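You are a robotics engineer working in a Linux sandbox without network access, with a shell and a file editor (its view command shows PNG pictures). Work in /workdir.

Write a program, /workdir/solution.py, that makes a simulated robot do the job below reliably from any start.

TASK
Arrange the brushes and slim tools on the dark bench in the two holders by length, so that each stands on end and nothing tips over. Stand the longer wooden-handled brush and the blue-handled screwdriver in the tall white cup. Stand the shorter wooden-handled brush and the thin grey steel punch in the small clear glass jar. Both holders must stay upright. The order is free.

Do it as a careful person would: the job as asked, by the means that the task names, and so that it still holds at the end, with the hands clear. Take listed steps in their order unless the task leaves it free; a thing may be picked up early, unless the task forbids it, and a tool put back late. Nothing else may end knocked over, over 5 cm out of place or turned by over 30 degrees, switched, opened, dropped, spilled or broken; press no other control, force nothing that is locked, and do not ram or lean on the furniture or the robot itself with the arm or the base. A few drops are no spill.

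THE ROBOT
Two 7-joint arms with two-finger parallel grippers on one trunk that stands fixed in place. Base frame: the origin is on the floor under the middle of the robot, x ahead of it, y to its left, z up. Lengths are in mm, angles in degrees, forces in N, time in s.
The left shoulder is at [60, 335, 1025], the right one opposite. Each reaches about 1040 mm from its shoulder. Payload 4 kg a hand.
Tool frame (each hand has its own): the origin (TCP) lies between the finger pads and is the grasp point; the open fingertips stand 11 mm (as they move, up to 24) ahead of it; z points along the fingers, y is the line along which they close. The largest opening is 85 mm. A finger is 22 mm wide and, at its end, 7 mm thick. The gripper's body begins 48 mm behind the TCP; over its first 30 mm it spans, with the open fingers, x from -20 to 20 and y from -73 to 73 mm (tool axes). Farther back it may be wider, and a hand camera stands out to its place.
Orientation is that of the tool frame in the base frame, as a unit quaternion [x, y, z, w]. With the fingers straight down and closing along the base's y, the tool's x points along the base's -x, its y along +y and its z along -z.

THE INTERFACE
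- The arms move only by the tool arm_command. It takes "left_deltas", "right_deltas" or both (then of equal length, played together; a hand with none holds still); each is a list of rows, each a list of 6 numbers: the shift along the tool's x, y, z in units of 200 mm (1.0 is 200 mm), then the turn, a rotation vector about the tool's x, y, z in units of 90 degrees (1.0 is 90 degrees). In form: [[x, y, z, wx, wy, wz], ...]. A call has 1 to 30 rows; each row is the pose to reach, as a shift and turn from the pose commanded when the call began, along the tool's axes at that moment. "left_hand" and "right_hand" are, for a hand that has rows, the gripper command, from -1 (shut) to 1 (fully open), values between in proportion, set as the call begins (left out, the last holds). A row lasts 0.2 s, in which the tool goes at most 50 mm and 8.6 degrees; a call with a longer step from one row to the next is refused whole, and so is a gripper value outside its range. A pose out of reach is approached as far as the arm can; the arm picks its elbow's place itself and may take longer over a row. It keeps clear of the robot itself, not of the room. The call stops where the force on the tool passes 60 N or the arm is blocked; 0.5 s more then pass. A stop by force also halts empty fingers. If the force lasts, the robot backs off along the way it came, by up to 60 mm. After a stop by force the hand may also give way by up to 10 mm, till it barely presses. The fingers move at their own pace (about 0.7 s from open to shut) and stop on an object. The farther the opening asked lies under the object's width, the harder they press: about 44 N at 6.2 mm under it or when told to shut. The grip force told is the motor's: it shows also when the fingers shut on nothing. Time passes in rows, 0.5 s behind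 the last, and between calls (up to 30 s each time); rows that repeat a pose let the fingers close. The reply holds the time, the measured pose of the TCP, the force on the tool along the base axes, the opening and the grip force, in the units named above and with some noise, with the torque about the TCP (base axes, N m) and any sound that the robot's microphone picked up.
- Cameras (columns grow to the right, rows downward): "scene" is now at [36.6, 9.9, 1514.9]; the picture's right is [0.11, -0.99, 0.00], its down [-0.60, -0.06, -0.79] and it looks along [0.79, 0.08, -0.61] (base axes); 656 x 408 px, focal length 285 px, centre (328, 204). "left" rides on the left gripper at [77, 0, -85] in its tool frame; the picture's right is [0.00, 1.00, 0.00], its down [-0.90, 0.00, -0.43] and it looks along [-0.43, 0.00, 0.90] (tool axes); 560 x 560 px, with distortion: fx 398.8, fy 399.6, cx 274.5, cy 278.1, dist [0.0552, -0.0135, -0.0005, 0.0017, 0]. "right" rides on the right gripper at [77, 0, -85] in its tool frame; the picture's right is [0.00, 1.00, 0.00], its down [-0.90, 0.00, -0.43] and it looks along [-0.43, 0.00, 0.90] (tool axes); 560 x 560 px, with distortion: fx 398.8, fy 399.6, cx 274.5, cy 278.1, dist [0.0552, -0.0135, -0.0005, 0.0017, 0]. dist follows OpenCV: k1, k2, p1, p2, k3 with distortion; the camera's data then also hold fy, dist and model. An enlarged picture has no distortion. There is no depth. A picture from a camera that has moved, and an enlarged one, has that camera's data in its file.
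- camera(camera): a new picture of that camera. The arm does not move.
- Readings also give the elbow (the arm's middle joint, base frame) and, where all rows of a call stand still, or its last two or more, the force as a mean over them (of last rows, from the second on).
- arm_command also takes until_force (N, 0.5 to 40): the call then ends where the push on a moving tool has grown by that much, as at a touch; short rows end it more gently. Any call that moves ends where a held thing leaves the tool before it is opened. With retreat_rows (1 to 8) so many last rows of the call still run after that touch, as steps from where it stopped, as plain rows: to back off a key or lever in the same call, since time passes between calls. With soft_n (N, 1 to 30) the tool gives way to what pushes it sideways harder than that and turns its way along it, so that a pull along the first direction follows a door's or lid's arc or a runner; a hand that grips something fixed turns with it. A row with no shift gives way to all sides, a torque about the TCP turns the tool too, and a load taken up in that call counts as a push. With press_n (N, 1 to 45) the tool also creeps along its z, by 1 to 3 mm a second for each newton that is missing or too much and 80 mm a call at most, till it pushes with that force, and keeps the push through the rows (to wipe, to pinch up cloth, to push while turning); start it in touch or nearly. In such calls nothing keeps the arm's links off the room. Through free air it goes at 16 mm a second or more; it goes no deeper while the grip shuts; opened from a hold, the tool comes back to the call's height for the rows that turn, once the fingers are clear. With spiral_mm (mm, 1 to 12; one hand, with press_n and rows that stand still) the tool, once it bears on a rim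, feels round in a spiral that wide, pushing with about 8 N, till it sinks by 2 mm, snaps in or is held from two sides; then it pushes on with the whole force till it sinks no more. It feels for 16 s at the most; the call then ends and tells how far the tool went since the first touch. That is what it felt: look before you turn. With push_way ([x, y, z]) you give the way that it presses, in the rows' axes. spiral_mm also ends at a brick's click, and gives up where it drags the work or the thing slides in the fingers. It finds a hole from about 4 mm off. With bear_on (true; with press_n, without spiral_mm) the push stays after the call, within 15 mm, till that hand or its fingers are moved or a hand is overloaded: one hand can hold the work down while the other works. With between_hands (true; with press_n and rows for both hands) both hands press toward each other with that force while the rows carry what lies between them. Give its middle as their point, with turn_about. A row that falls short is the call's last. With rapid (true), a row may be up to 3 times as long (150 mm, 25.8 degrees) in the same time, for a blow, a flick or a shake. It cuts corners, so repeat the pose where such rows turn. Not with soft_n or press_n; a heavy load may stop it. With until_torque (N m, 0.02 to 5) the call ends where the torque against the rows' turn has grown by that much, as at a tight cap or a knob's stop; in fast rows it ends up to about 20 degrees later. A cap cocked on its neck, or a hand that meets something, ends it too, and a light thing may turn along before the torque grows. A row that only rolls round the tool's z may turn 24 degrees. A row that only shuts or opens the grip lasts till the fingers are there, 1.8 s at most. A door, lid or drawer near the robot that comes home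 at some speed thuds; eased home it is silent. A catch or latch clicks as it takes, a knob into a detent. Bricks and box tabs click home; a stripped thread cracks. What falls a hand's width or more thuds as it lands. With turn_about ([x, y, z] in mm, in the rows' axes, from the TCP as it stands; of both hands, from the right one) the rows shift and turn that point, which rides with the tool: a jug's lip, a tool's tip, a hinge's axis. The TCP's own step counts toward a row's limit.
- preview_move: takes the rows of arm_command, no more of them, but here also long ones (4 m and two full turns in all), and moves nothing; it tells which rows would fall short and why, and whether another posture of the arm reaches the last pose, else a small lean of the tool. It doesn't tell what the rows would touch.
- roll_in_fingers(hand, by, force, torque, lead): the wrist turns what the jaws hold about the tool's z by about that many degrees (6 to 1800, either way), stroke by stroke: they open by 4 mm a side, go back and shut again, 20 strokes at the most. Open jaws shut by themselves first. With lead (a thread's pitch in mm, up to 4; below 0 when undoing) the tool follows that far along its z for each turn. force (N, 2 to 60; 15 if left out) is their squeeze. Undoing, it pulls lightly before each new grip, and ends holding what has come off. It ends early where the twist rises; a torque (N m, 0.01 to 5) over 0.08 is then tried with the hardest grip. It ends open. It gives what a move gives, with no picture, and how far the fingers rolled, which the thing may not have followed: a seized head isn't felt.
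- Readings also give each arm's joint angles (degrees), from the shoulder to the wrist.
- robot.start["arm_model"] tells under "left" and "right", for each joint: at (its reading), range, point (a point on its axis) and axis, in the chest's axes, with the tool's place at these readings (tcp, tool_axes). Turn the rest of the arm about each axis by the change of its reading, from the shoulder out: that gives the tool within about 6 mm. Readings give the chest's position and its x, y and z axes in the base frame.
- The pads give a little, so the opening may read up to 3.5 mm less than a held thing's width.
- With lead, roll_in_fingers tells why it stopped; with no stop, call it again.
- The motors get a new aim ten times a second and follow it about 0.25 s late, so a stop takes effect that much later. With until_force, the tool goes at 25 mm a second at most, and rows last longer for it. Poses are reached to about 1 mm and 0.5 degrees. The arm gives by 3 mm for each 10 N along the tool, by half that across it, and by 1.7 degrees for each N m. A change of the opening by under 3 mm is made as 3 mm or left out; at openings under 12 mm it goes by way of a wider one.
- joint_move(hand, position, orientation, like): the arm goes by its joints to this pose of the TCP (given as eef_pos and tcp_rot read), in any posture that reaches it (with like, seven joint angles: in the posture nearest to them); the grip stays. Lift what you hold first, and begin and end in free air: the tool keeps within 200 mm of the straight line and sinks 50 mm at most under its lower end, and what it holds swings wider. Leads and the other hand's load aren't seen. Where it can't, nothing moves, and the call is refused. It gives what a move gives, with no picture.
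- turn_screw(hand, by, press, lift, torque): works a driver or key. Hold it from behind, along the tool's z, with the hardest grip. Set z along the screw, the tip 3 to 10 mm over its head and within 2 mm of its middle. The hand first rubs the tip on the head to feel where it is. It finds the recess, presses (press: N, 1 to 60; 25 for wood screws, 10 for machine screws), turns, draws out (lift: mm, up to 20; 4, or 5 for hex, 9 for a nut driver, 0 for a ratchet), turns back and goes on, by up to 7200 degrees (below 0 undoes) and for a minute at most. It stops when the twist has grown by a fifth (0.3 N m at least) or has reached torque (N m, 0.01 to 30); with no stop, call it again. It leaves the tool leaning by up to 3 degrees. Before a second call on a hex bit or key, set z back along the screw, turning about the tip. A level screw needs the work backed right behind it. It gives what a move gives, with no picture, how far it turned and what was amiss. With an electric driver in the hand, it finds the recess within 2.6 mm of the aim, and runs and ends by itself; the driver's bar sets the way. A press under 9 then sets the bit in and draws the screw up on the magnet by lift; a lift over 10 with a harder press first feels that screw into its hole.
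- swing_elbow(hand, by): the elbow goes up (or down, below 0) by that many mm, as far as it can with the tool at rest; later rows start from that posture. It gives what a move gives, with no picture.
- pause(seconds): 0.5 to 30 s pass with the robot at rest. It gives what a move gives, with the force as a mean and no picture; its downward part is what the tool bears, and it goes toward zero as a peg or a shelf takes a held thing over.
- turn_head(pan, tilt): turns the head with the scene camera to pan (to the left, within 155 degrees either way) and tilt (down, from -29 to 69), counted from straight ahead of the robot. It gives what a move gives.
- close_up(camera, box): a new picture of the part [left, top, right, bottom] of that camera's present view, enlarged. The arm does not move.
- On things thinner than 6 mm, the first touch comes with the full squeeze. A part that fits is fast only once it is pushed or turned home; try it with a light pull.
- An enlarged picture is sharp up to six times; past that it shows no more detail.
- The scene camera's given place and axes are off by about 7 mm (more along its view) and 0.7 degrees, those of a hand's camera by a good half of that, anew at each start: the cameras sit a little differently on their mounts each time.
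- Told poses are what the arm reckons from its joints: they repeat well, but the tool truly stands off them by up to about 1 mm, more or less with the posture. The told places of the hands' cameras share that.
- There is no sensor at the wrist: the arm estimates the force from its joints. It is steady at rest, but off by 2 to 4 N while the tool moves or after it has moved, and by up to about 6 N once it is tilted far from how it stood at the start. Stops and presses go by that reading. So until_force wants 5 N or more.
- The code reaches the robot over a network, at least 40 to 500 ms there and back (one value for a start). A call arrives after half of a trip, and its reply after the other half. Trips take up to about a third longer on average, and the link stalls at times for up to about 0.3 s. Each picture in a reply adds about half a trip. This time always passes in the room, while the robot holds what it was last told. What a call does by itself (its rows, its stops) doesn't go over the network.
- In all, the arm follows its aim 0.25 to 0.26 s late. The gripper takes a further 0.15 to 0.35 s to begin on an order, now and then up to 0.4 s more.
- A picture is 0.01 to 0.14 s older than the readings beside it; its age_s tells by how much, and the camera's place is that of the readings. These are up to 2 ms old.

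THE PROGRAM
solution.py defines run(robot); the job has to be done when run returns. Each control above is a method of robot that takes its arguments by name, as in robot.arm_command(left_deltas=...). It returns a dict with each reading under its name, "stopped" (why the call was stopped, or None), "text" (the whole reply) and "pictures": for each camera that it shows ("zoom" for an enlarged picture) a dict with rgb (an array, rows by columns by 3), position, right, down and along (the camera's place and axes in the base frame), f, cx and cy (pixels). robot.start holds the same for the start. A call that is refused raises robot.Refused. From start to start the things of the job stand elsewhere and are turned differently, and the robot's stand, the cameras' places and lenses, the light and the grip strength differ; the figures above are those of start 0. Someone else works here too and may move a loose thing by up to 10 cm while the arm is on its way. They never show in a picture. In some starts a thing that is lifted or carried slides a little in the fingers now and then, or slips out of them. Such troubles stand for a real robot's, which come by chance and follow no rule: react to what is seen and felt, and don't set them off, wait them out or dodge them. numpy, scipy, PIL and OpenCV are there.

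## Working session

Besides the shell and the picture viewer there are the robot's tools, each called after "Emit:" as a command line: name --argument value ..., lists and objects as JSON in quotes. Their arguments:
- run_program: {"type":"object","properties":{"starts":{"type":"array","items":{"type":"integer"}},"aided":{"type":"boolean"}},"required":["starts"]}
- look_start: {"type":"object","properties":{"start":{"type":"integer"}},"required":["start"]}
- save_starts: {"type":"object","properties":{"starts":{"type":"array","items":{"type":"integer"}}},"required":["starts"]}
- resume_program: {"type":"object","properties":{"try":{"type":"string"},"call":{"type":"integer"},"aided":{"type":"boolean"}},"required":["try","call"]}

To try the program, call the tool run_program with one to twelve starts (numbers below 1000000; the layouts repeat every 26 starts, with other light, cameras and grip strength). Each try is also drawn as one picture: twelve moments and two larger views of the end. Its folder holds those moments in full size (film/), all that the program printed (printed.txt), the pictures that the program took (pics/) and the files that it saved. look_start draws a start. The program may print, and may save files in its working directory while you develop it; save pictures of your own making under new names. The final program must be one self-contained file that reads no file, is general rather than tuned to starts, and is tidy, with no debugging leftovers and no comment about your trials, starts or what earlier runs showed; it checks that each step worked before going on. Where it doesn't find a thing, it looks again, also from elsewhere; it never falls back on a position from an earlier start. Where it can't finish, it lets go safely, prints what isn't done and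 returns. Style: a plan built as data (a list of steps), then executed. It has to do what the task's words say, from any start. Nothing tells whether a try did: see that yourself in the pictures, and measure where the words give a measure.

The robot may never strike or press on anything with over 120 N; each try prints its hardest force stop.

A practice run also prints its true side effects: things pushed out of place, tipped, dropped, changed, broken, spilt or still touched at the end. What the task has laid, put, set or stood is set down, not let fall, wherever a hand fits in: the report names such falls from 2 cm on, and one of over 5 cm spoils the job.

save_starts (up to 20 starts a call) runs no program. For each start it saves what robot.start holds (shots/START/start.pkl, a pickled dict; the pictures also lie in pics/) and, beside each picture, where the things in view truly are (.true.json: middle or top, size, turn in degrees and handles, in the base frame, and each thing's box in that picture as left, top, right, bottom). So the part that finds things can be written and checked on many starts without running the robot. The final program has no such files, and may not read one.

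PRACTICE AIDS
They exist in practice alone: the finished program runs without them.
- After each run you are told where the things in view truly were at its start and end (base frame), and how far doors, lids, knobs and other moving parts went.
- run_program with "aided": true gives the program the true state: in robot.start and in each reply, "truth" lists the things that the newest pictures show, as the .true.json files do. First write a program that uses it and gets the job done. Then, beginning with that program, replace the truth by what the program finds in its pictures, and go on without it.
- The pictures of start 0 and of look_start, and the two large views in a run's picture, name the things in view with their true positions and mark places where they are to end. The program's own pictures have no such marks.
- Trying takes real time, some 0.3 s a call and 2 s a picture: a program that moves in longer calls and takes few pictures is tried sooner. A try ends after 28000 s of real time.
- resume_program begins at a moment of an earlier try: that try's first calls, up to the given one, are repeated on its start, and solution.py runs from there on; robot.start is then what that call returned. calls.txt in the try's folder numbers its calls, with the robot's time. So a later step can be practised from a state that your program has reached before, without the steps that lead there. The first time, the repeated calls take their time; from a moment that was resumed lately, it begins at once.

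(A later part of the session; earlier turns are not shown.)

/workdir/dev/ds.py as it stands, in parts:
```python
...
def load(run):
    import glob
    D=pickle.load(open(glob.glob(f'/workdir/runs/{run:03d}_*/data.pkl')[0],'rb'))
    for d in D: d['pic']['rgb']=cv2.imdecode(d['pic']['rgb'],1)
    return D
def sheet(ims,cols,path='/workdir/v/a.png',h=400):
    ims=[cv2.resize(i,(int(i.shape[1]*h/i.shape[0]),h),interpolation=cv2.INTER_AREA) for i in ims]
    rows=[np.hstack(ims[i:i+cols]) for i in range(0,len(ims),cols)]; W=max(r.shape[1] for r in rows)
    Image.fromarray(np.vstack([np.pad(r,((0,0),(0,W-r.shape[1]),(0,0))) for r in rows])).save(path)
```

```bash
cd /workdir && cat dev/p4_plan.py
```

```text
# ---------------------------------------------------------------- planning

TILTS = (35, 27, 43, 18, 10)
FIELD_OF_VIEW = 31.0
CAMERA_IN_TOOL = pose(axes([-0.431, 0, 0.902], np.array([0.0, 1, 0])), [77, 0, -85])


@dataclass(frozen=True)
class Style:
    """How a lying thing is taken: fingers tilted toward the foot, and turned off its length by skew."""
    hand: str
    foot: int
    tilt: float
    skew: float = 0.0
    middle: bool = False


@dataclass
class Grip:
    style: Style
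    high: np.ndarray
    near: np.ndarray
    at: np.ndarray
    joints: np.ndarray
    opening: float
    load: Load
    cost: float


@dataclass
class Insertion:
    approach: np.ndarray
    hover: np.ndarray
    deep: np.ndarray
    rest: np.ndarray
    away: np.ndarray
    joints: np.ndarray
    cost: float
    slack: float


def crowding(distance, wanted):
    return 2 * max(1 - distance / wanted, 0) ** 2


def nominal_load(rod, lying, style):
    """The tool pose that grips a lying thing square to its length, and the load that results."""
    bulk = max(rod.parts, key=lambda p: np.prod(p.high - p.low))
    station = (bulk.low[0] + bulk.high[0]) / 2 if style.middle else -style.foot * (rod.length / 2 - rod.grip_at)
    ahead = style.foot * unit(lying[:3, 0] * [1, 1, 0])
    across = np.cross(UP, ahead)
    section = np.vstack([p.corners for p in rod.parts if p.low[0] < station + 6 and p.high[0] > station - 6])
    sideways = section @ lying[:3, :3].T @ across
    point = apply(lying, np.array([[station, 0, 0]]))[0] + across * (sideways.max() + sideways.min()) / 2
    width, sine, cosine = np.ptp(sideways), np.sin(np.radians(style.tilt)), np.cos(np.radians(style.tilt))
    R = axes(sine * ahead - cosine * UP, ahead)
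    lowest = BENCH + (1.0 if rod is PUNCH else 3.0)
    height = lowest + fingertip(width) * cosine + PAD_HALF_WIDTH * sine
    T = pose(R, point - R[:, 2] * (height - point[2]) / cosine)
    return T, point, Load(rod, np.linalg.inv(T) @ lying, style.foot, width)


def plan_grip(rod, lying, style, world, near=None):
    """The way to a grip in this style, or None."""
    others = world.without(rod.name)
    square, point, load = nominal_load(rod, lying, style)
    at = pose(None, point) @ pose(turn(UP, style.skew)) @ pose(None, -point) @ square
    skew = np.radians(abs(style.skew))
    opening = load.width / np.cos(skew) + 24 * np.tan(skew) + 18
    homeward = unit((SHOULDER[style.hand] - at[:3, 3]) * [1, 1, 0])
    for back in (0.0, 0.4, 0.8):
        slope = UP + back * homeward
        poses = [shifted(at, h * slope) for h in (130, 85)] + [shifted(at, 40 * (UP + back * homeward / 2)), at]
        cost, joints = best_posture(style.hand, poses, others, near)
        if joints is None:
            continue
        path = np.concatenate([between(a, b, 4) for a, b in zip(poses, poses[1:])])
        room = min(others.clearance(apply(path, b[:, :3]), b[:, 3]).min()
                   for b in (hand_beads(opening), hand_beads(0, load)))
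        if room > 5:
            cost += crowding(room, 30) + back + abs(style.skew) / 15
            return Grip(style, poses[0], poses[2], at, joints, opening, load, cost)
    return None


def standing(load, facing, spot, height, lean=0.0, toward=UP):
    """Tool pose that faces this way and holds the load on end over a spot, its lowest point at this height."""
    in_tool = axes(-load.foot * load.grip[:3, 0], UP)
    R = turn(np.cross(UP, toward), lean) @ axes(UP, heading(facing)) @ in_tool.T
    foot = R @ apply(load.grip, np.array([[load.foot * load.rod.length / 2, 0, 0]]))[0]
    lowest = (apply(load.grip, load.rod.corners) @ R[2]).min()
    return pose(R, (np.asarray(spot) - foot) * [1, 1, 0] + UP * (height - lowest))


def plan_insertion(hand, load, holder, world, near=None, thorough=True):
    """The best way to stand the load in the holder, or None."""
    others = world.without(load.rod.name)
    contents = [n for n in others.places if world.inside.get(n) == holder.name]
    vessel = World({n: world.places[n] for n in [holder.name] + contents})
    around = others.without(holder.name, *contents)
    centre, floor = world.places[holder.name][:3, 3], BENCH + holder.floor
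    skin = apply(load.grip, load.rod.skin)
    body = hand_beads(load.width + 10)

    def clear(poses, beads, things):
        return things.clearance(apply(poses, beads[:, :3]), beads[:, 3])

    def course(facing, spot):
        hover, deep = standing(load, facing, spot, holder.top + 15), standing(load, facing, spot, floor + 8)
        return [shifted(hover, -45 * heading(facing))] + list(between(hover, deep, 5))

    def leaning(facing, spot):
        """The pose nearest to the wall in which the load leans outward."""
        toward = unit(spot - centre) if contents else heading(facing)
        for lean in (5, 2.5, 0) if contents else (7, 4, 0):
            slide = np.arange(-14, 30, 0.5)[:, None] * toward
            poses = standing(load, facing, spot + slide, floor, lean, toward)
            fits = (vessel.clearance(apply(poses, skin), 0) > 2) & (clear(poses, body, vessel) > 1.5)
            fits &= np.linalg.norm((spot + slide - centre)[:, :2], axis=1) < holder.bore
            if fits.any():
                return poses[np.flatnonzero(fits)[-1]]
        return standing(load, facing, spot, floor)

    def freest_spot(facing):
        drops = np.linspace(0, holder.height - holder.floor, 4)[:, None] * UP
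        sweep = (apply(standing(load, facing, np.zeros(3), floor), skin[::2]) + drops[:, None]).reshape(-1, 3)
        spot, reach = centre, holder.bore - 4
        for _ in range(3):
            grid = np.array(list(itertools.product(np.linspace(-reach, reach, 7), repeat=2)))
            spots = spot + np.pad(grid, ((0, 0), (0, 1)))
            spots = spots[np.linalg.norm(spots - centre, axis=1) < holder.bore]
            slack = np.minimum(vessel.clearance(sweep + spots[:, None] * [1, 1, 0], 0),
                               clear(standing(load, facing, spots, floor), body, vessel) + 5)
            spot, reach = spots[np.argmax(slack)], reach / 3
        return spot, slack.max()

    radial = bearing(centre - SHOULDER[hand])
    options = []
    for facing in radial + np.array([0, 8, -8, 16, -16, 25, -25, 35, -35, 50, -50, 65, -65, 85, -85]):
        poses = course(facing, centre)
        cost, joints = best_posture(hand, poses, others, near)
        if joints is not None:
            room = clear(np.array(poses), hand_beads(0, load), around).min()
            tops = [apply(world.places[n], RODS[n].corners) for n in contents]
            behind = sum(max(0.5 - unit((c[np.argmax(c[:, 2])] - centre) * [1, 1, 0]) @ heading(facing), 0) for c in tops)
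            if room > 6:
                options.append((cost + crowding(room, 40) + 2 * behind, facing))
    best = None
    for cost, facing in sorted(options)[:5 if thorough else 3]:
        if best and (cost > best.cost or not thorough):
            break
        spot, slack = freest_spot(facing)
        if slack < 2:
            continue
        poses, rest = course(facing, spot), leaning(facing, spot)
        away = shifted(rest, -70 * rest[:3, 2] + 10 * UP)
        joints = best_posture(hand, poses + [rest, away], others, near)[1]
        path = np.array(poses + [rest, away])
        if joints is None or clear(path, body, around).min() < 5 or clear(path, body, vessel).min() < 0:
            continue
        cost += crowding(slack, 9)
        if not best or cost < best.cost:
            best = Insertion(poses[0], poses[1], poses[-1], rest, away, joints, cost, slack)
    return best


def insertion_costs(rod, lying, holder, world):
    """For each style of grip from which the thing could be stood in the holder, what that costs."""
    costs = {}
    for hand, foot, tilt in itertools.product(HANDS, rod.feet, TILTS):
        style = Style(hand, foot, tilt)
        way = plan_insertion(hand, nominal_load(rod, lying, style)[2], holder, world, thorough=False)
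        if way:
            costs[style] = way.cost + abs(tilt - TILTS[0]) / 20 + (0.8 if foot < 0 else 0)
    return costs


def plan_direct(rod, lying, costs, world, skews=(0, 12, -12)):
    """The best grip from which the thing can go straight to its holder, or None."""
    best = None
    for style, cost in sorted(costs.items(), key=lambda item: item[1]):
        for skew in skews:
            if best and cost + abs(skew) / 15 > best.cost:
                break
            grip = plan_grip(rod, lying, Style(style.hand, style.foot, style.tilt, skew), world)
            if grip and (not best or grip.cost + cost < best.cost):
                grip.cost += cost
                best = grip
    return best


def plan_laying(hand, load, world, spots, costs, start):
    """Where to lay the load so that it can go to its holder from there: cost, tool pose and joint angles."""
    rod, others = load.rod, world.without(load.rod.name)
    length = load.grip[:3, 0]
    in_tool = axes(unit(-UP + length * length[2]), length)
    attitude = in_tool.T @ load.grip[:3, :3]
    roll = np.degrees(np.arctan2(attitude[2, 1], attitude[1, 1]))
    easiest = dict(sorted(costs.items(), key=lambda item: item[1])[:5])
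    options = []
    for (centre, free), yaw in itertools.product(spots, range(0, 360, 30)):
        if free(rod, yaw):
            options.append((np.linalg.norm(centre - start[:2, 3]) / 250
                            + abs(wrapped(yaw - bearing(start[:3, 0]))) / 180, *centre, yaw))
    found = []
    for effort, x, y, yaw in sorted(options):
        lying = rod.lying(x, y, yaw, roll)
        at = lying @ np.linalg.inv(load.grip)
        poses = np.array([shifted(at, h * UP) for h in (70, 35, 0)])
        cost, joints = best_posture(hand, poses, others)
        beads = np.vstack([hand_beads(load.width + 16), load.beads()])
        if joints is None or others.clearance(apply(poses, beads[:, :3]), beads[:, 3]).min() < 25:
            continue
        onward = plan_direct(rod, lying, easiest, others, skews=(0,))
        if onward:
            found.append((effort + cost + onward.cost, at, joints))
        if len(found) >= 25:
            break
    return min(found, key=lambda item: item[0], default=None)


def plan_relay(rod, lying, costs, world, spots):
    """A grip in the middle by which the thing can be laid where a direct grip is possible, or None."""
    best = None
    for hand in HANDS:
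        grips = [plan_grip(rod, lying, Style(hand, foot, tilt, skew, True), world)
                 for foot, tilt, skew in itertools.product((1, -1), (0, 15, 30, 43), (0, 15, -15, 30, -30, 45, -45))]
        for grip in sorted(filter(None, grips), key=lambda g: g.cost)[:2]:
            laying = plan_laying(hand, grip.load, world, spots, costs, lying)
            if laying and (not best or grip.cost + laying[0] < best.cost):
                grip.cost += laying[0]
                best = grip
    return best


def plan_look(hand, target, size, world, near, load=None, elevations=(88, 72, 58, 45), distances=(230, 290)):
    """Tool poses, with joint angles, from which the hand's camera sees a ball of this size; the best first."""
    radial = bearing(target - SHOULDER[hand])
    beads = hand_beads(FULL_OPENING, load)
    asides = (-19, 19) if load else (0,)
    options = []
    for elevation, distance, swing, aside, spin in itertools.product(
            elevations, distances, (0, 25, -25, 55, -55), asides, (1, -1)):
        if aside and abs(aside) + np.degrees(size / distance) > FIELD_OF_VIEW + 2:
            continue
        ray = np.cos(np.radians(elevation)) * heading(radial + swing) - np.sin(np.radians(elevation)) * UP
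        R = axes(ray, spin * heading(radial + swing - 90)) @ turn([0, 1, 0], aside) @ turn([1, 0, 0], -8)
        T = pose(R, target - distance * ray) @ np.linalg.inv(CAMERA_IN_TOOL)
        cost, joints = best_posture(hand, [T], world, near)
        if joints is None or world.room(apply(T, beads[:, :3]), beads[:, 3]) < 30:
            continue
        sight = target - np.linspace(size + 20, distance, 12)[:, None] * ray
        in_sight = World({n: P for n, P in world.places.items()
                          if np.linalg.norm((P[:3, 3] - target)[:2]) > size}).clearance(sight, 0)
        cost += crowding(in_sight, size + 10) * 2 + (elevations[0] - elevation) / 40 + (distance - distances[0]) / 150
        options.append((cost, T, joints))
    return [option[1:] for option in sorted(options, key=lambda option: option[0])]
```

```bash
cd /workdir && cat dev/p5_run.py dev/aided_eyes.py dev/ds.py
```

```text
# ---------------------------------------------------------------- moving

PARKED = np.array([85.0, 6, 0, 76, 0, 98, 0])


class Slipped(Trouble):
    """The hand has lost what it held."""


class Arm:
    """One arm: its latest readings, what it holds, and checked moves."""

    def __init__(self, robot, hand):
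        self.robot, self.hand, self.load = robot, hand, None
        self.read(robot.start)

    def read(self, reply, aim=None):
        self.pose = pose(Rotation.from_quat(reply[f"{self.hand}_tcp_rot"]).as_matrix(), reply[f"{self.hand}_eef_pos"])
        self.aim = aim if aim is not None and not reply["stopped"] and self.is_at(aim) else self.pose
        self.joints = np.array(reply[f"{self.hand}_joint angles"])
        self.width = reply[f"{self.hand}_width"]
        if self.load and self.width < 0.5 * self.load.width:
            name, self.load = self.load.rod.name, None
            raise Slipped(f"the {name} slipped out of the fingers")
        return reply["stopped"]

    def is_at(self, target, tolerance=3.0):
        shift, spin = gap(self.pose, target)
        return np.linalg.norm(shift) < tolerance and np.linalg.norm(spin) < tolerance / 2

    def call(self, control, aim, **arguments):
        try:
            reply = getattr(self.robot, control)(**arguments)
        except self.robot.Refused as refusal:
            raise Trouble(f"{control} was refused: {refusal}") from None
        TRACE(self, control, arguments, reply, aim)
        return self.read(reply, aim)

    def beads(self):
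        return hand_beads(self.width, self.load)

    def set_opening(self, opening):
        command = float(np.clip(2 * opening / FULL_OPENING - 1, -1, 1))
        self.call("arm_command", self.aim, **{f"{self.hand}_deltas": [[0.0] * 6] * 3, f"{self.hand}_hand": command})

    def move(self, target, step=25.0, touch=None):
        """Go straight to a pose, by this many mm a row; with touch, stop at that force. Tells if it was stopped."""
        for _ in range(8):
            shift, spin = gap(self.aim, target)
            count = int(max(np.linalg.norm(shift) / step, np.linalg.norm(spin) / min(5.0, step))) + 1
            shares = np.minimum(np.arange(1, count + 2) / count, 1)[:30, None]
            rows = np.hstack([shares * shift / 200, shares * spin / 90]).tolist()
            guard = {"until_force": touch} if touch else {}
            aim = between(self.aim, target, count + 1)[min(count, 30)]
            stopped = self.call("arm_command", aim, **{f"{self.hand}_deltas": rows}, **guard)
            if stopped or count <= 30:
                return stopped
        return None

    def line(self, target, step=25.0, touch=None):
        """Go straight to a pose that has to be reached."""
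        for _ in range(2):
            stopped = self.move(target, step, touch)
            if stopped:
                raise Trouble(f"the {self.hand} hand was stopped: {stopped}")
            if self.is_at(target):
                return
        raise Trouble(f"the {self.hand} hand fell short of its aim")

    def travel(self, target, joints, world):
        """Go by the joints, clear of all things, to a pose in the given posture."""
        stations, last = [], self.joints
        for corner in route(self.hand, last, joints, self.beads(), world):
            count = int(np.max(np.abs(corner - last) / [35, 25, 50, 30, 50, 40, 70])) + 1
            stations += list(np.linspace(last, corner, count + 1)[1:])
            last = corner
        for i, station in enumerate(stations):
            T = target if i == len(stations) - 1 else forward(self.hand, station)[0]
            stopped = self.call("joint_move", T, hand=self.hand, position=T[:3, 3].tolist(), like=station.tolist(),
                                orientation=Rotation.from_matrix(T[:3, :3]).as_quat().tolist())
            if stopped:
                raise Trouble(f"the {self.hand} arm was stopped: {stopped}")
        if np.linalg.norm(gap(self.pose, target)[0]) > 8:
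            raise Trouble(f"the {self.hand} arm did not arrive")

    def park(self, world):
        joints = PARKED * SIGNS[self.hand] * (1 if self.hand == "left" else [-1, 1, 1, 1, 1, 1, 1])
        T = forward(self.hand, joints)[0]
        if np.linalg.norm(T[:3, 3] - self.pose[:3, 3]) > 30:
            self.travel(T, joints, world)


# ---------------------------------------------------------------- the job

class Job:
    def __init__(self, robot):
        self.arms = {hand: Arm(robot, hand) for hand in HANDS}
        self.world = World()
        self.eyes = Eyes(robot, self.arms, self.world)

    def use(self, hand):
        """The arm of this hand, with the other one out of its way."""
        for arm in self.arms.values():
            if arm.hand != hand:
                arm.park(self.world)
        return self.arms.get(hand)

    def survey(self):
        self.use(None)
        self.eyes.survey()

    def inspect(self, holder):
        """Look into a holder from above for its exact place and for what stands in it."""
        target = self.world.places[holder.name][:3, 3] + UP * holder.height
        hand = min(HANDS, key=lambda h: np.linalg.norm(target - SHOULDER[h]))
        arm = self.use(hand)
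        arm.set_opening(FULL_OPENING)
        for T, joints in plan_look(hand, target, holder.radius, self.world, arm.joints)[:1]:
            arm.travel(T, joints, self.world)
            if self.eyes.find_holder(holder, arm):
                return
        raise Trouble(f"the {holder.name} is not to be seen")

    def take(self, rod, grip):
        arm = self.use(grip.style.hand)
        arm.set_opening(grip.opening + 25)
        arm.travel(grip.high, grip.joints, self.world)
        self.eyes.find_lying(rod, arm)
        grip = plan_grip(rod, self.world.places[rod.name], grip.style, self.world, arm.joints)
        arm.set_opening(grip.opening)
        for _ in range(4):
            arm.line(grip.near)
            self.eyes.find_lying(rod, arm)
            grip = plan_grip(rod, self.world.places[rod.name], grip.style, self.world, arm.joints)
            if np.linalg.norm(gap(arm.pose, grip.near)[0]) < 4:
                break
            print("moved", rod.name)
        arm.line(shifted(grip.at, 6 * UP), 5, touch=9)
        if rod is PUNCH:
            if arm.move(shifted(grip.at, -4 * UP), 0.7, touch=6):
                print("touch", arm.pose[2, 3] - grip.at[2, 3])
                arm.move(shifted(arm.pose, 1.0 * UP), 1)
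        else:
            arm.line(grip.at, 2, touch=9)
        self.eyes.check_grip(grip.load, arm, "open")
        arm.set_opening(0)
        if not grip.load.width - 7 < arm.width < grip.load.width + 5:
            raise Trouble(f"the fingers missed the {rod.name}")
        arm.load = grip.load
        del self.world.places[rod.name]
        self.eyes.check_grip(arm.load, arm, "closed")
        arm.line(grip.near, 10)
        arm.line(grip.high)
        self.eyes.check_grip(arm.load, arm, "lifted")
        return arm

    def lay(self, arm, costs):
        load = arm.load
        cost, at, joints = plan_laying(arm.hand, load, self.world, self.eyes.free_spots(), costs, arm.pose @ load.grip)
        arm.travel(shifted(at, 70 * UP), joints, self.world)
        self.eyes.check_grip(arm.load, arm, "laying")
        arm.line(shifted(at, 8 * UP), 5, touch=9)
        arm.move(shifted(at, -4 * UP), 1, touch=6)
        self.world.places[load.rod.name], arm.load = at @ load.grip, None
        arm.set_opening(load.width + 16)
        arm.line(shifted(at, 70 * UP))

    def stand(self, rod, holder):
        self.inspect(holder)
        for _ in range(3):
            lying = self.world.places[rod.name]
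            costs = insertion_costs(rod, lying, holder, self.world)
            grip = plan_direct(rod, lying, costs, self.world)
            if grip:
                break
            grip = plan_relay(rod, lying, costs, self.world, self.eyes.free_spots())
            print("relay", grip.style)
            self.lay(self.take(rod, grip), costs)
        print(rod.name, grip.style)
        arm = self.take(rod, grip)
        way = plan_insertion(arm.hand, arm.load, holder, self.world, arm.joints)
        target = self.world.places[holder.name][:3, 3] + UP * holder.height
        T, joints = plan_look(arm.hand, target, holder.radius, self.world, way.joints, arm.load, (50, 38, 62), (240, 300))[0]
        arm.travel(T, joints, self.world)
        self.eyes.find_holder(holder, arm)
        way = plan_insertion(arm.hand, arm.load, holder, self.world, arm.joints)
        arm.travel(way.approach, way.joints, self.world)
        arm.line(way.hover, 15)
        self.eyes.check_grip(arm.load, arm, "hover")
        arm.line(way.deep, 4, touch=8)
        self.eyes.check_grip(arm.load, arm, "deep")
        arm.line(shifted(way.rest, 5 * UP), 3, touch=8)
        touched = arm.move(shifted(way.rest, -8 * UP), 0.8, touch=6)
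        print("floor", touched, arm.pose[2, 3] - way.rest[2, 3], "slack", way.slack)
        self.eyes.check_grip(arm.load, arm, "rest")
        load, arm.load = arm.load, None
        self.world.places[rod.name], self.world.inside[rod.name] = arm.pose @ load.grip, holder.name
        arm.set_opening(load.width + 10)
        arm.line(way.away, 8)
        self.eyes.check_grip(load, arm, "away")


def run(robot):
    job = Job(robot)
    try:
        job.survey()
        for rod, holder in ((SHORT_BRUSH, JAR), (PUNCH, JAR), (LONG_BRUSH, CUP), (SCREWDRIVER, CUP)):
            job.stand(rod, holder)
        job.inspect(JAR)
        job.inspect(CUP)
        job.survey()
    finally:
        SAVE()

import pickle
DATA = []
LOG = []
NAMES={'paste brush':'short brush','brass brush':'long brush','pin punch':'punch','screwdriver':'screwdriver','catch jar':'jar','condensate cup':'cup'}
def TRACE(arm, control, arguments, reply, aim):
    h = arm.hand
    extra = [l for l in reply['text'].split('\n') if not l.startswith(('t:', 'left_', 'right_', 'chest', 'head', 'left joints', 'right joints'))]
    like = arguments.get('like')
    LOG.append(f"{reply['t']} {control} {h} {reply[h+'_eef_pos']} e{(reply[h+'_eef_pos']-aim[:3,3]).round(1)} q{reply[h+'_joint angles']} " + (f"dq{np.abs(np.array(like)-reply[h+'_joint angles']).max():.0f} " if like else '') + f"ez{reply[h+'_elbow'][2]:.0f} w{reply[h+'_width']} gf{reply[h+'_gripper_force']} F{reply[h+'_wrist_force']} {extra or ''}")
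def SAVE():
    for d in DATA: d['pic'] = dict(d['pic'], rgb=cv2.imencode('.png', d['pic']['rgb'])[1])
    pickle.dump(DATA, open('data.pkl', 'wb'))
    open('trace.txt', 'w').write('\n'.join(LOG) + '\n')
class Eyes:
    def __init__(self, robot, arms, world):
        self.robot, self.arms, self.world = robot, arms, world
    def shot(self, camera, kind, name, box=None, **more):
        r = self.robot.close_up(camera=camera, box=box) if box else self.robot.camera(camera=camera)
        truth = {NAMES[t['name']]: t for t in r['truth'] if t['name'] in NAMES}
        DATA.append(dict(kind=kind, name=name, camera=camera, pic=r['pictures']['zoom' if box else camera], truth=truth,
                         poses={h: a.pose for h, a in self.arms.items()}, widths={h: a.width for h, a in self.arms.items()},
                         joints={h: a.joints for h, a in self.arms.items()}, places=dict(self.world.places), inside=dict(self.world.inside), **more))
        LOG.append(f'--- picture {len(DATA)-1} {kind} {name}')
        return truth
    def put(self, n, t):
        if n in self.world.inside: return
        self.world.places[n] = pose(None, [*t['centre'][:2], BENCH]) if n in HOLDERS else RODS[n].lying(*t['centre'][:2], t['yaw'])
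        self.world.doubt[n] = 2
    def survey(self):
        truth = self.shot('scene', 'wide', None)
        for n, t in truth.items(): self.put(n, t)
        pic = DATA[-1]['pic']
        for t in truth.values():
            d = np.array(t['centre']) - pic['position']; u = np.array([pic['cx'], pic['cy']]) + pic['f'] * np.array([d @ pic['right'], d @ pic['down']]) / (d @ pic['along'])
            t['box'] = [*(u - 20), *(u + 20)]
        boxes = np.array([t['box'] for t in truth.values() if 'box' in t])
        lo, hi = boxes[:, :2].min(0) - 15, boxes[:, 2:].max(0) + 15
        if not self.world.inside:
            for x in range(int(lo[0]), int(hi[0]), 190):
                x = int(np.clip(x, 0, 656 - 240)); y = int(np.clip((lo[1] + hi[1]) / 2 - 75, 0, 408 - 150))
                self.shot('scene', 'tile', None, [x, y, x + 240, y + 150])
        else:
            for n in HOLDERS:
                b = truth[n]['box']; x, y = int((b[0] + b[2]) / 2), int((b[1] + b[3]) / 2)
                self.shot('scene', 'end', n, [x - 64, y - 50, x + 64, y + 30])
    def find_holder(self, holder, arm):
        truth = self.shot(arm.hand, 'holder', holder.name, load=arm.load and (arm.load.rod.name, arm.load.grip, arm.load.foot))
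        if arm.load: self.report(arm.load, arm, 'look', truth)
        for n in HOLDERS:
            if n in truth: self.put(n, truth[n])
        for n, h in self.world.inside.items():
            if h == holder.name and n in truth:
                print('   in holder', n, truth[n]['centre'], truth[n]['yaw'], truth[n]['tilt'], truth[n]['foot_top_z'], 'expected', self.world.places[n][:3, 3].round())
        return True
    def find_lying(self, rod, arm):
        truth = self.shot(arm.hand, 'lying', rod.name)
        self.put(rod.name, truth[rod.name])
    def report(self, load, arm, stage, truth):
        t = truth.get(load.rod.name)
        if t:
            c = (np.linalg.inv(arm.pose @ load.grip) @ np.append(t['centre'], 1))[:3]
            print(f"   {stage:7s} off {c.round(1)} w {arm.width} yaw {t['yaw']} tilt {t['tilt']} z {t['foot_top_z']}")
    def check_grip(self, load, arm, stage):
        self.report(load, arm, stage, self.shot(arm.hand, stage, load.rod.name, load=(load.rod.name, load.grip, load.foot)))
    def free_spots(self):
        pts = np.array([T[:2, 3] for n, T in self.world.places.items()], np.float32)
        hull = cv2.convexHull(pts)
        return [(np.array([x, y], float), lambda r, a: True) for x in range(300, 900, 40) for y in range(-600, 900, 40) if cv2.pointPolygonTest(hull, (x, y), True) > -20]
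import pickle,cv2,numpy as np
from PIL import Image
def load(run):
    import glob
    D=pickle.load(open(glob.glob(f'/workdir/runs/{run:03d}_*/data.pkl')[0],'rb'))
    for d in D: d['pic']['rgb']=cv2.imdecode(d['pic']['rgb'],1)
    return D
def sheet(ims,cols,path='/workdir/v/a.png',h=400):
    ims=[cv2.resize(i,(int(i.shape[1]*h/i.shape[0]),h),interpolation=cv2.INTER_AREA) for i in ims]
    rows=[np.hstack(ims[i:i+cols]) for i in range(0,len(ims),cols)]; W=max(r.shape[1] for r in rows)
    Image.fromarray(np.vstack([np.pad(r,((0,0),(0,W-r.shape[1]),(0,0))) for r in rows])).save(path)
```

View /workdir/runs/009_start1/film.png

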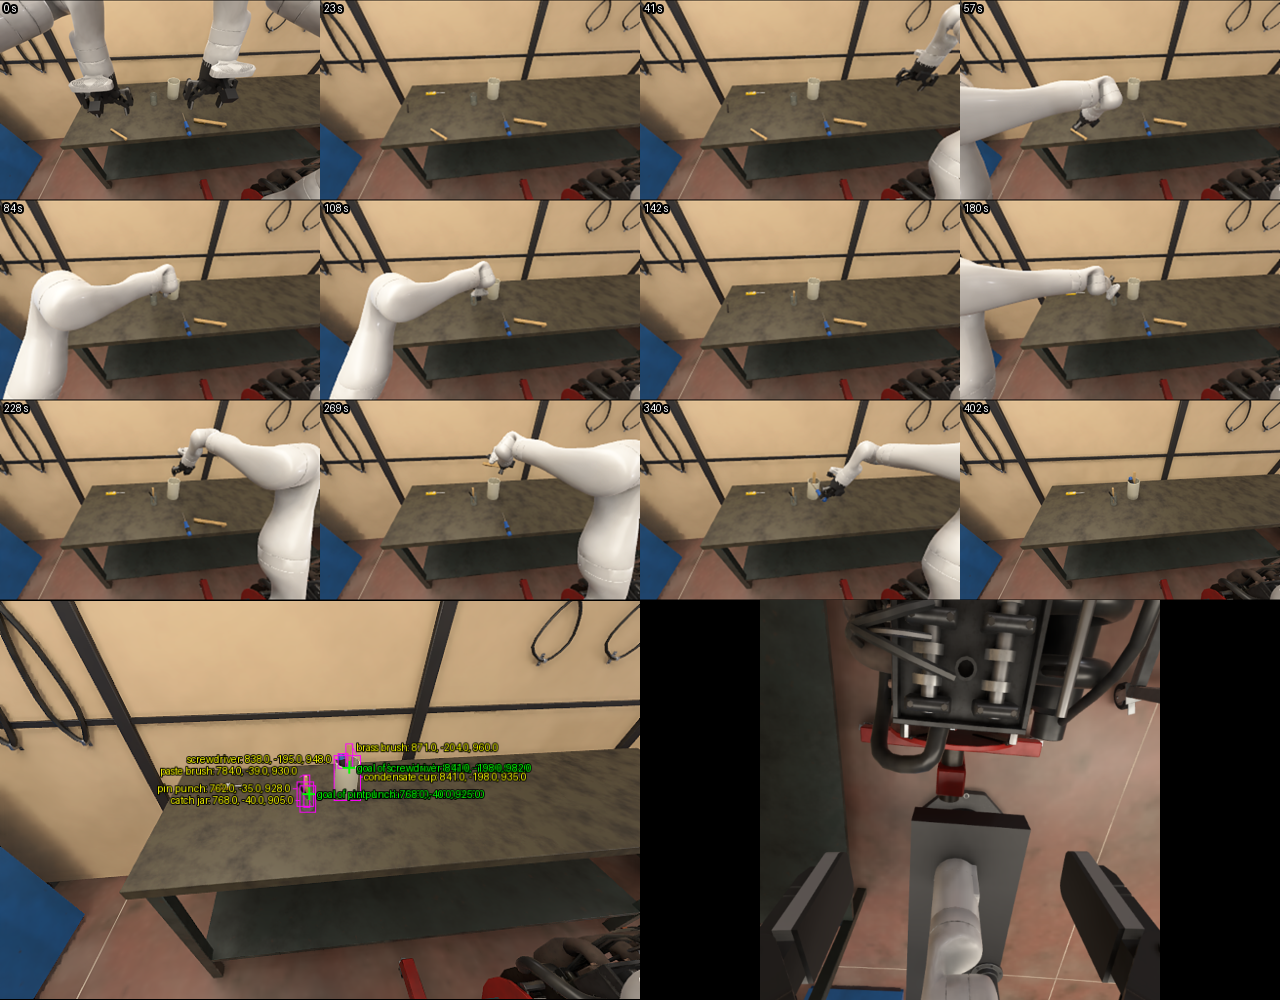

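```bash
cd /workdir && cat runs/009_start1/printed.txt | head -80; cat shots/1/pics/000_scene.true.json | head -c 3000; ls shots/1 shots/1/pics; cat dev/t_plan.py
```

```text
short brush Style(hand='left', foot=1, tilt=35, skew=0, middle=False)
   open    off [0.4 0.2 0.4] w 30.4 yaw 52.0 tilt 0 z [860.0, 884.0]
   closed  off [ 1.1 -0.5  0.1] w 12.0 yaw 52.0 tilt 1 z [860.0, 884.0]
   lifted  off [ 0.3 -0.7 -0.5] w 12.0 yaw 52.0 tilt 1 z [990.0, 1014.0]
   look    off [ 0.6 -1.6  0.2] w 12.0 yaw 3.0 tilt 21 z [1022.0, 1075.0]
   hover   off [0.7 1.9 0.3] w 12.0 yaw -66.0 tilt 90 z [964.0, 1094.0]
   deep    off [1.3 1.8 1.4] w 12.0 yaw -65.0 tilt 90 z [873.0, 1004.0]
floor stopped in row 16 (left hand): the force on the tool changed by as much as was asked; the commanded pose now lies on the row's line, as far along as the tool got -1.1496143735635087 slack 12.000000000000021
   rest    off [1.6 1.7 0.7] w 12.0 yaw -173.0 tilt 83 z [864.0, 996.0]
   away    off [ 55.7   2.  -36. ] w 22.0 yaw 8.0 tilt 102 z [864.0, 996.0]
   in holder short brush [762.0, -42.0, 930.0] 8.0 102 [864.0, 996.0] expected [784. -38. 931.]
punch Style(hand='left', foot=1, tilt=35, skew=0, middle=False)
   open    off [-0.   0.5  1.3] w 30.4 yaw 21.0 tilt 0 z [860.0, 870.0]
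   closed  off [-0.6 -1.7  0.3] w 12.0 yaw 21.0 tilt 1 z [860.0, 870.0]
   lifted  off [-0.2 -1.4  1.2] w 12.0 yaw 21.0 tilt 1 z [990.0, 1001.0]
   look    off [-0.2 -1.8  2. ] w 12.0 yaw -22.0 tilt 21 z [1023.0, 1065.0]
   in holder short brush [762.0, -42.0, 930.0] 8.0 102 [864.0, 996.0] expected [784. -38. 931.]
   hover   off [-0.3  1.9  1.7] w 12.0 yaw -45.0 tilt 90 z [965.0, 1105.0]
   deep    off [-0.1  2.   0.8] w 12.0 yaw -43.0 tilt 90 z [875.0, 1015.0]
floor None -2.5001700616521703 slack 6.9247986992479555
   rest    off [0.4 2.  1.3] w 12.0 yaw 9.0 tilt 95 z [864.0, 1004.0]
   away    off [ 59.7  -9.8 -62.4] w 22.0 yaw -70.0 tilt 94 z [862.0, 995.0]
long brush Style(hand='right', foot=1, tilt=35, skew=0, middle=False)
   open    off [ 0.5 -0.3 -0.5] w 40.4 yaw 72.0 tilt 0 z [860.0, 890.0]
   closed  off [ 0.6 -0.3 -0.4] w 22.0 yaw 72.0 tilt 0 z [860.0, 890.0]
   lifted  off [ 0.7 -0.5 -0.8] w 22.0 yaw 72.0 tilt 0 z [989.0, 1019.0]
   look    off [ 0.2 -0.3 -0.8] w 22.0 yaw 4.0 tilt 20 z [1078.0, 1152.0]
   hover   off [ 0.7 -0.5 -0.5] w 22.0 yaw 26.0 tilt 90 z [1024.0, 1224.0]
   deep    off [ 0.9 -0.  -1.6] w 22.0 yaw 34.0 tilt 90 z [874.0, 1074.0]
floor stopped in row 18 (right hand): the force on the tool changed by as much as was asked; the commanded pose now lies on the row's line, as far along as the tool got -2.2986410470000465 slack 24.500000000000036
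   rest    off [ 0.3 -0.  -1.2] w 22.0 yaw 162.0 tilt 83 z [862.0, 1064.0]
   away    off [ 52.7   0.1 -59.7] w 32.0 yaw 165.0 tilt 83 z [862.0, 1064.0]
   in holder long brush [868.0, -205.0, 963.0] 165.0 83 [862.0, 1064.0] expected [ 867. -205.  963.]
screwdriver Style(hand='right', foot=1, tilt=18, skew=0, middle=False)
   open    off [-0.2  0.1  0.1] w 46.0 yaw 0.0 tilt 0 z [860.0, 884.0]
   closed  off [-0.2  0.1 -0.1] w 27.9 yaw 0.0 tilt 0 z [860.0, 884.0]
   lifted  off [0.2 0.1 0.2] w 27.9 yaw 0.0 tilt 0 z [990.0, 1014.0]
   look    off [0.1 0.  0.2] w 27.9 yaw 35.0 tilt 33 z [1077.0, 1190.0]
   in holder long brush [868.0, -205.0, 963.0] 165.0 83 [862.0, 1064.0] expected [ 867. -205.  963.]
   hover   off [-0.4  0.3  0.4] w 27.9 yaw -32.0 tilt 90 z [1025.0, 1205.0]
   deep    off [-0.4  0.1 -0. ] w 27.9 yaw -38.0 tilt 90 z [875.0, 1056.0]
floor stopped in row 16 (right hand): the force on the tool changed by as much as was asked; the commanded pose now lies on the row's line, as far along as the tool got -3.2132062187088195 slack 11.3384189395683
   rest    off [-1.2  0.2  0.1] w 27.9 yaw 5.0 tilt 93 z [863.0, 1046.0]
   away    off [ 42.5  12.2 -79.3] w 38.0 yaw -141.0 tilt 71 z [858.0, 1037.0]
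   in holder short brush [784.0, -39.0, 930.0] -176.0 82 [864.0, 996.0] expected [784. -38. 931.]
   in holder punch [762.0, -35.0, 928.0] -70.0 94 [862.0, 995.0] expected [754. -44. 935.]
   in holder long brush [871.0, -204.0, 960.0] 167.0 76 [860.0, 1061.0] expected [ 867. -205.  963.]
   in holder screwdriver [838.0, -195.0, 948.0] -141.0 71 [858.0, 1037.0] expected [ 820. -200.  954.]
{"time_s": 0.0, "things": [{"name": "paste brush", "centre": [506.0, 182.0, 872.0], "size": [130.0, 16.0, 24.0], "yaw": 52.0, "tilt": 0, "foot_top_z": [860.0, 884.0], "box": [226, 262, 261, 288]}, {"name": "catch jar", "centre": [768.0, -40.0, 905.0], "size": [54.0, 54.0, 90.0], "yaw": 105.0, "tilt": 0, "foot_top_z": [860.0, 950.0], "box": [307, 188, 322, 217]}, {"name": "pin punch", "centre": [784.0, 448.0, 865.0], "size": [140.0, 12.0, 10.0], "yaw": 21.0, "tilt": 0, "foot_top_z": [860.0, 870.0], "box": [178, 221, 183, 231]}, {"name": "brass brush", "centre": [535.0, -380.0, 875.0], "size": [200.0, 22.0, 30.0], "yaw": 72.0, "tilt": 0, "foot_top_z": [860.0, 890.0], "box": [397, 241, 465, 261]}, {"name": "condensate cup", "centre": [840.0, -198.0, 935.0], "size": [90.0, 88.0, 150.0], "yaw": 173.0, "tilt": 0, "foot_top_z": [860.0, 1010.0], "box": [342, 158, 369, 204]}, {"name": "screwdriver", "centre": [548.0, -231.0, 872.0], "size": [180.0, 28.0, 24.0], "yaw": 0.0, "tilt": 0, "foot_top_z": [860.0, 884.0], "box": [373, 231, 393, 279]}]}shots/1:
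pics
start.pkl

shots/1/pics:
000_left.json
000_left.png
000_left.true.json
000_right.json
000_right.png
000_right.true.json
000_scene.json
000_scene.png
000_scene.true.json
import sys,json,time; sys.path.insert(0,'/tmp')
from m import *
NAMES={'paste brush':'short brush','brass brush':'long brush','pin punch':'punch','screwdriver':'screwdriver','catch jar':'jar','condensate cup':'cup'}
def world_of(s):
    w=World()
    for c in ['scene','left','right']:
        for t in json.load(open(f'/workdir/shots/{s}/pics/000_{c}.true.json'))['things']:
            n=NAMES[t['name']]
            w.places[n]=pose(None,[*t['centre'][:2],BENCH]) if n in HOLDERS else RODS[n].lying(*t['centre'][:2],t['yaw'])
            w.doubt[n]=3
    return w
if __name__=='__main__':
  for s in map(int,sys.argv[1:]):
    w=world_of(s); print('---',s)
    for rod,h in ((SHORT_BRUSH,JAR),(PUNCH,JAR),(LONG_BRUSH,CUP),(SCREWDRIVER,CUP)):
        t0=time.time(); L=w.places[rod.name]
        costs=insertion_costs(rod,L,h,w); t1=time.time()
        g=plan_direct(rod,L,costs,w)
        if g is None:
            c=np.mean([T[:2,3] for T in w.places.values()],0)
            spots=[(c+[x,y],lambda r,y:True) for x in range(-180,181,60) for y in range(-420,421,60)]
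            r=plan_relay(rod,L,costs,w,spots)
            print('  relay',rod.name,len(costs),r and r.style,r and round(r.cost,1),round(time.time()-t1,1))
            if not r: continue
            c,at,q=plan_laying(r.style.hand,r.load,w,spots,costs,L); L=at@r.load.grip; print('     to',L[:3,3].round(),bearing(L[:3,0]).round())
            g=plan_direct(rod,L,costs,w)
        ins=plan_insertion(g.style.hand,g.load,h,w,g.joints)
        looks=plan_look(g.style.hand,w.places[h.name][:3,3]+UP*h.height,h.radius,w.without(rod.name),ins.joints,g.load,(50,38,62),(240,300))
        try: rt=len(route(g.style.hand,g.joints,looks[0][1],hand_beads(0,g.load),w.without(rod.name))),len(route(g.style.hand,looks[0][1],ins.joints,hand_beads(0,g.load),w.without(rod.name)))
        except Exception as e: rt=repr(e)
        print(f' {rod.name:12s}',len(costs),g.style.hand,g.style.foot,g.style.tilt,g.style.skew,'c%.1f'%g.cost,g.joints.round().astype(int),ins.joints.round().astype(int),'slack %.1f'%ins.slack,len(looks),rt,'t %.1f %.1f'%(t1-t0,time.time()-t1))
        w.places[rod.name]=ins.rest@g.load.grip; w.inside[rod.name]=h.name
```

```bash
cd /workdir && cat > /tmp/s1.py <<'E'
import sys; sys.path.insert(0,'/workdir/dev')
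from ds import *
D=load(9)
for i,d in enumerate(D): print(i,d['kind'],d['name'],d['camera'],end=' | ')
sheet([d['pic']['rgb'] for d in D if d['kind'] in('lying',)],4,h=400)
sheet([d['pic']['rgb'] for d in D if d['kind'] in('holder',)],5,h=360,path='/workdir/v/b.png')
sheet([d['pic']['rgb'] for d in D if d['kind'] in('lifted','hover','deep','away')],4,h=330,path='/workdir/v/c.png')
E
python3 /tmp/s1.py
```

```text
0 wide None scene | 1 tile None scene | 2 tile None scene | 3 holder jar right | 4 lying short brush left | 5 lying short brush left | 6 open short brush left | 7 closed short brush left | 8 lifted short brush left | 9 holder jar left | 10 hover short brush left | 11 deep short brush left | 12 rest short brush left | 13 away short brush left | 14 holder jar right | 15 lying punch left | 16 lying punch left | 17 open punch left | 18 closed punch left | 19 lifted punch left | 20 holder jar left | 21 hover punch left | 22 deep punch left | 23 rest punch left | 24 away punch left | 25 holder cup right | 26 lying long brush right | 27 lying long brush right | 28 open long brush right | 29 closed long brush right | 30 lifted long brush right | 31 holder cup right | 32 hover long brush right | 33 deep long brush right | 34 rest long brush right | 35 away long brush right | 36 holder cup right | 37 lying screwdriver right | 38 lying screwdriver right | 39 open screwdriver right | 40 closed screwdriver right | 41 lifted screwdriver right | 42 holder cup right | 43 hover screwdriver right | 44 deep screwdriver right | 45 rest screwdriver right | 46 away screwdriver right | 47 holder jar right | 48 holder cup right | 49 wide None scene | 50 end cup scene | 51 end jar scene | 
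```

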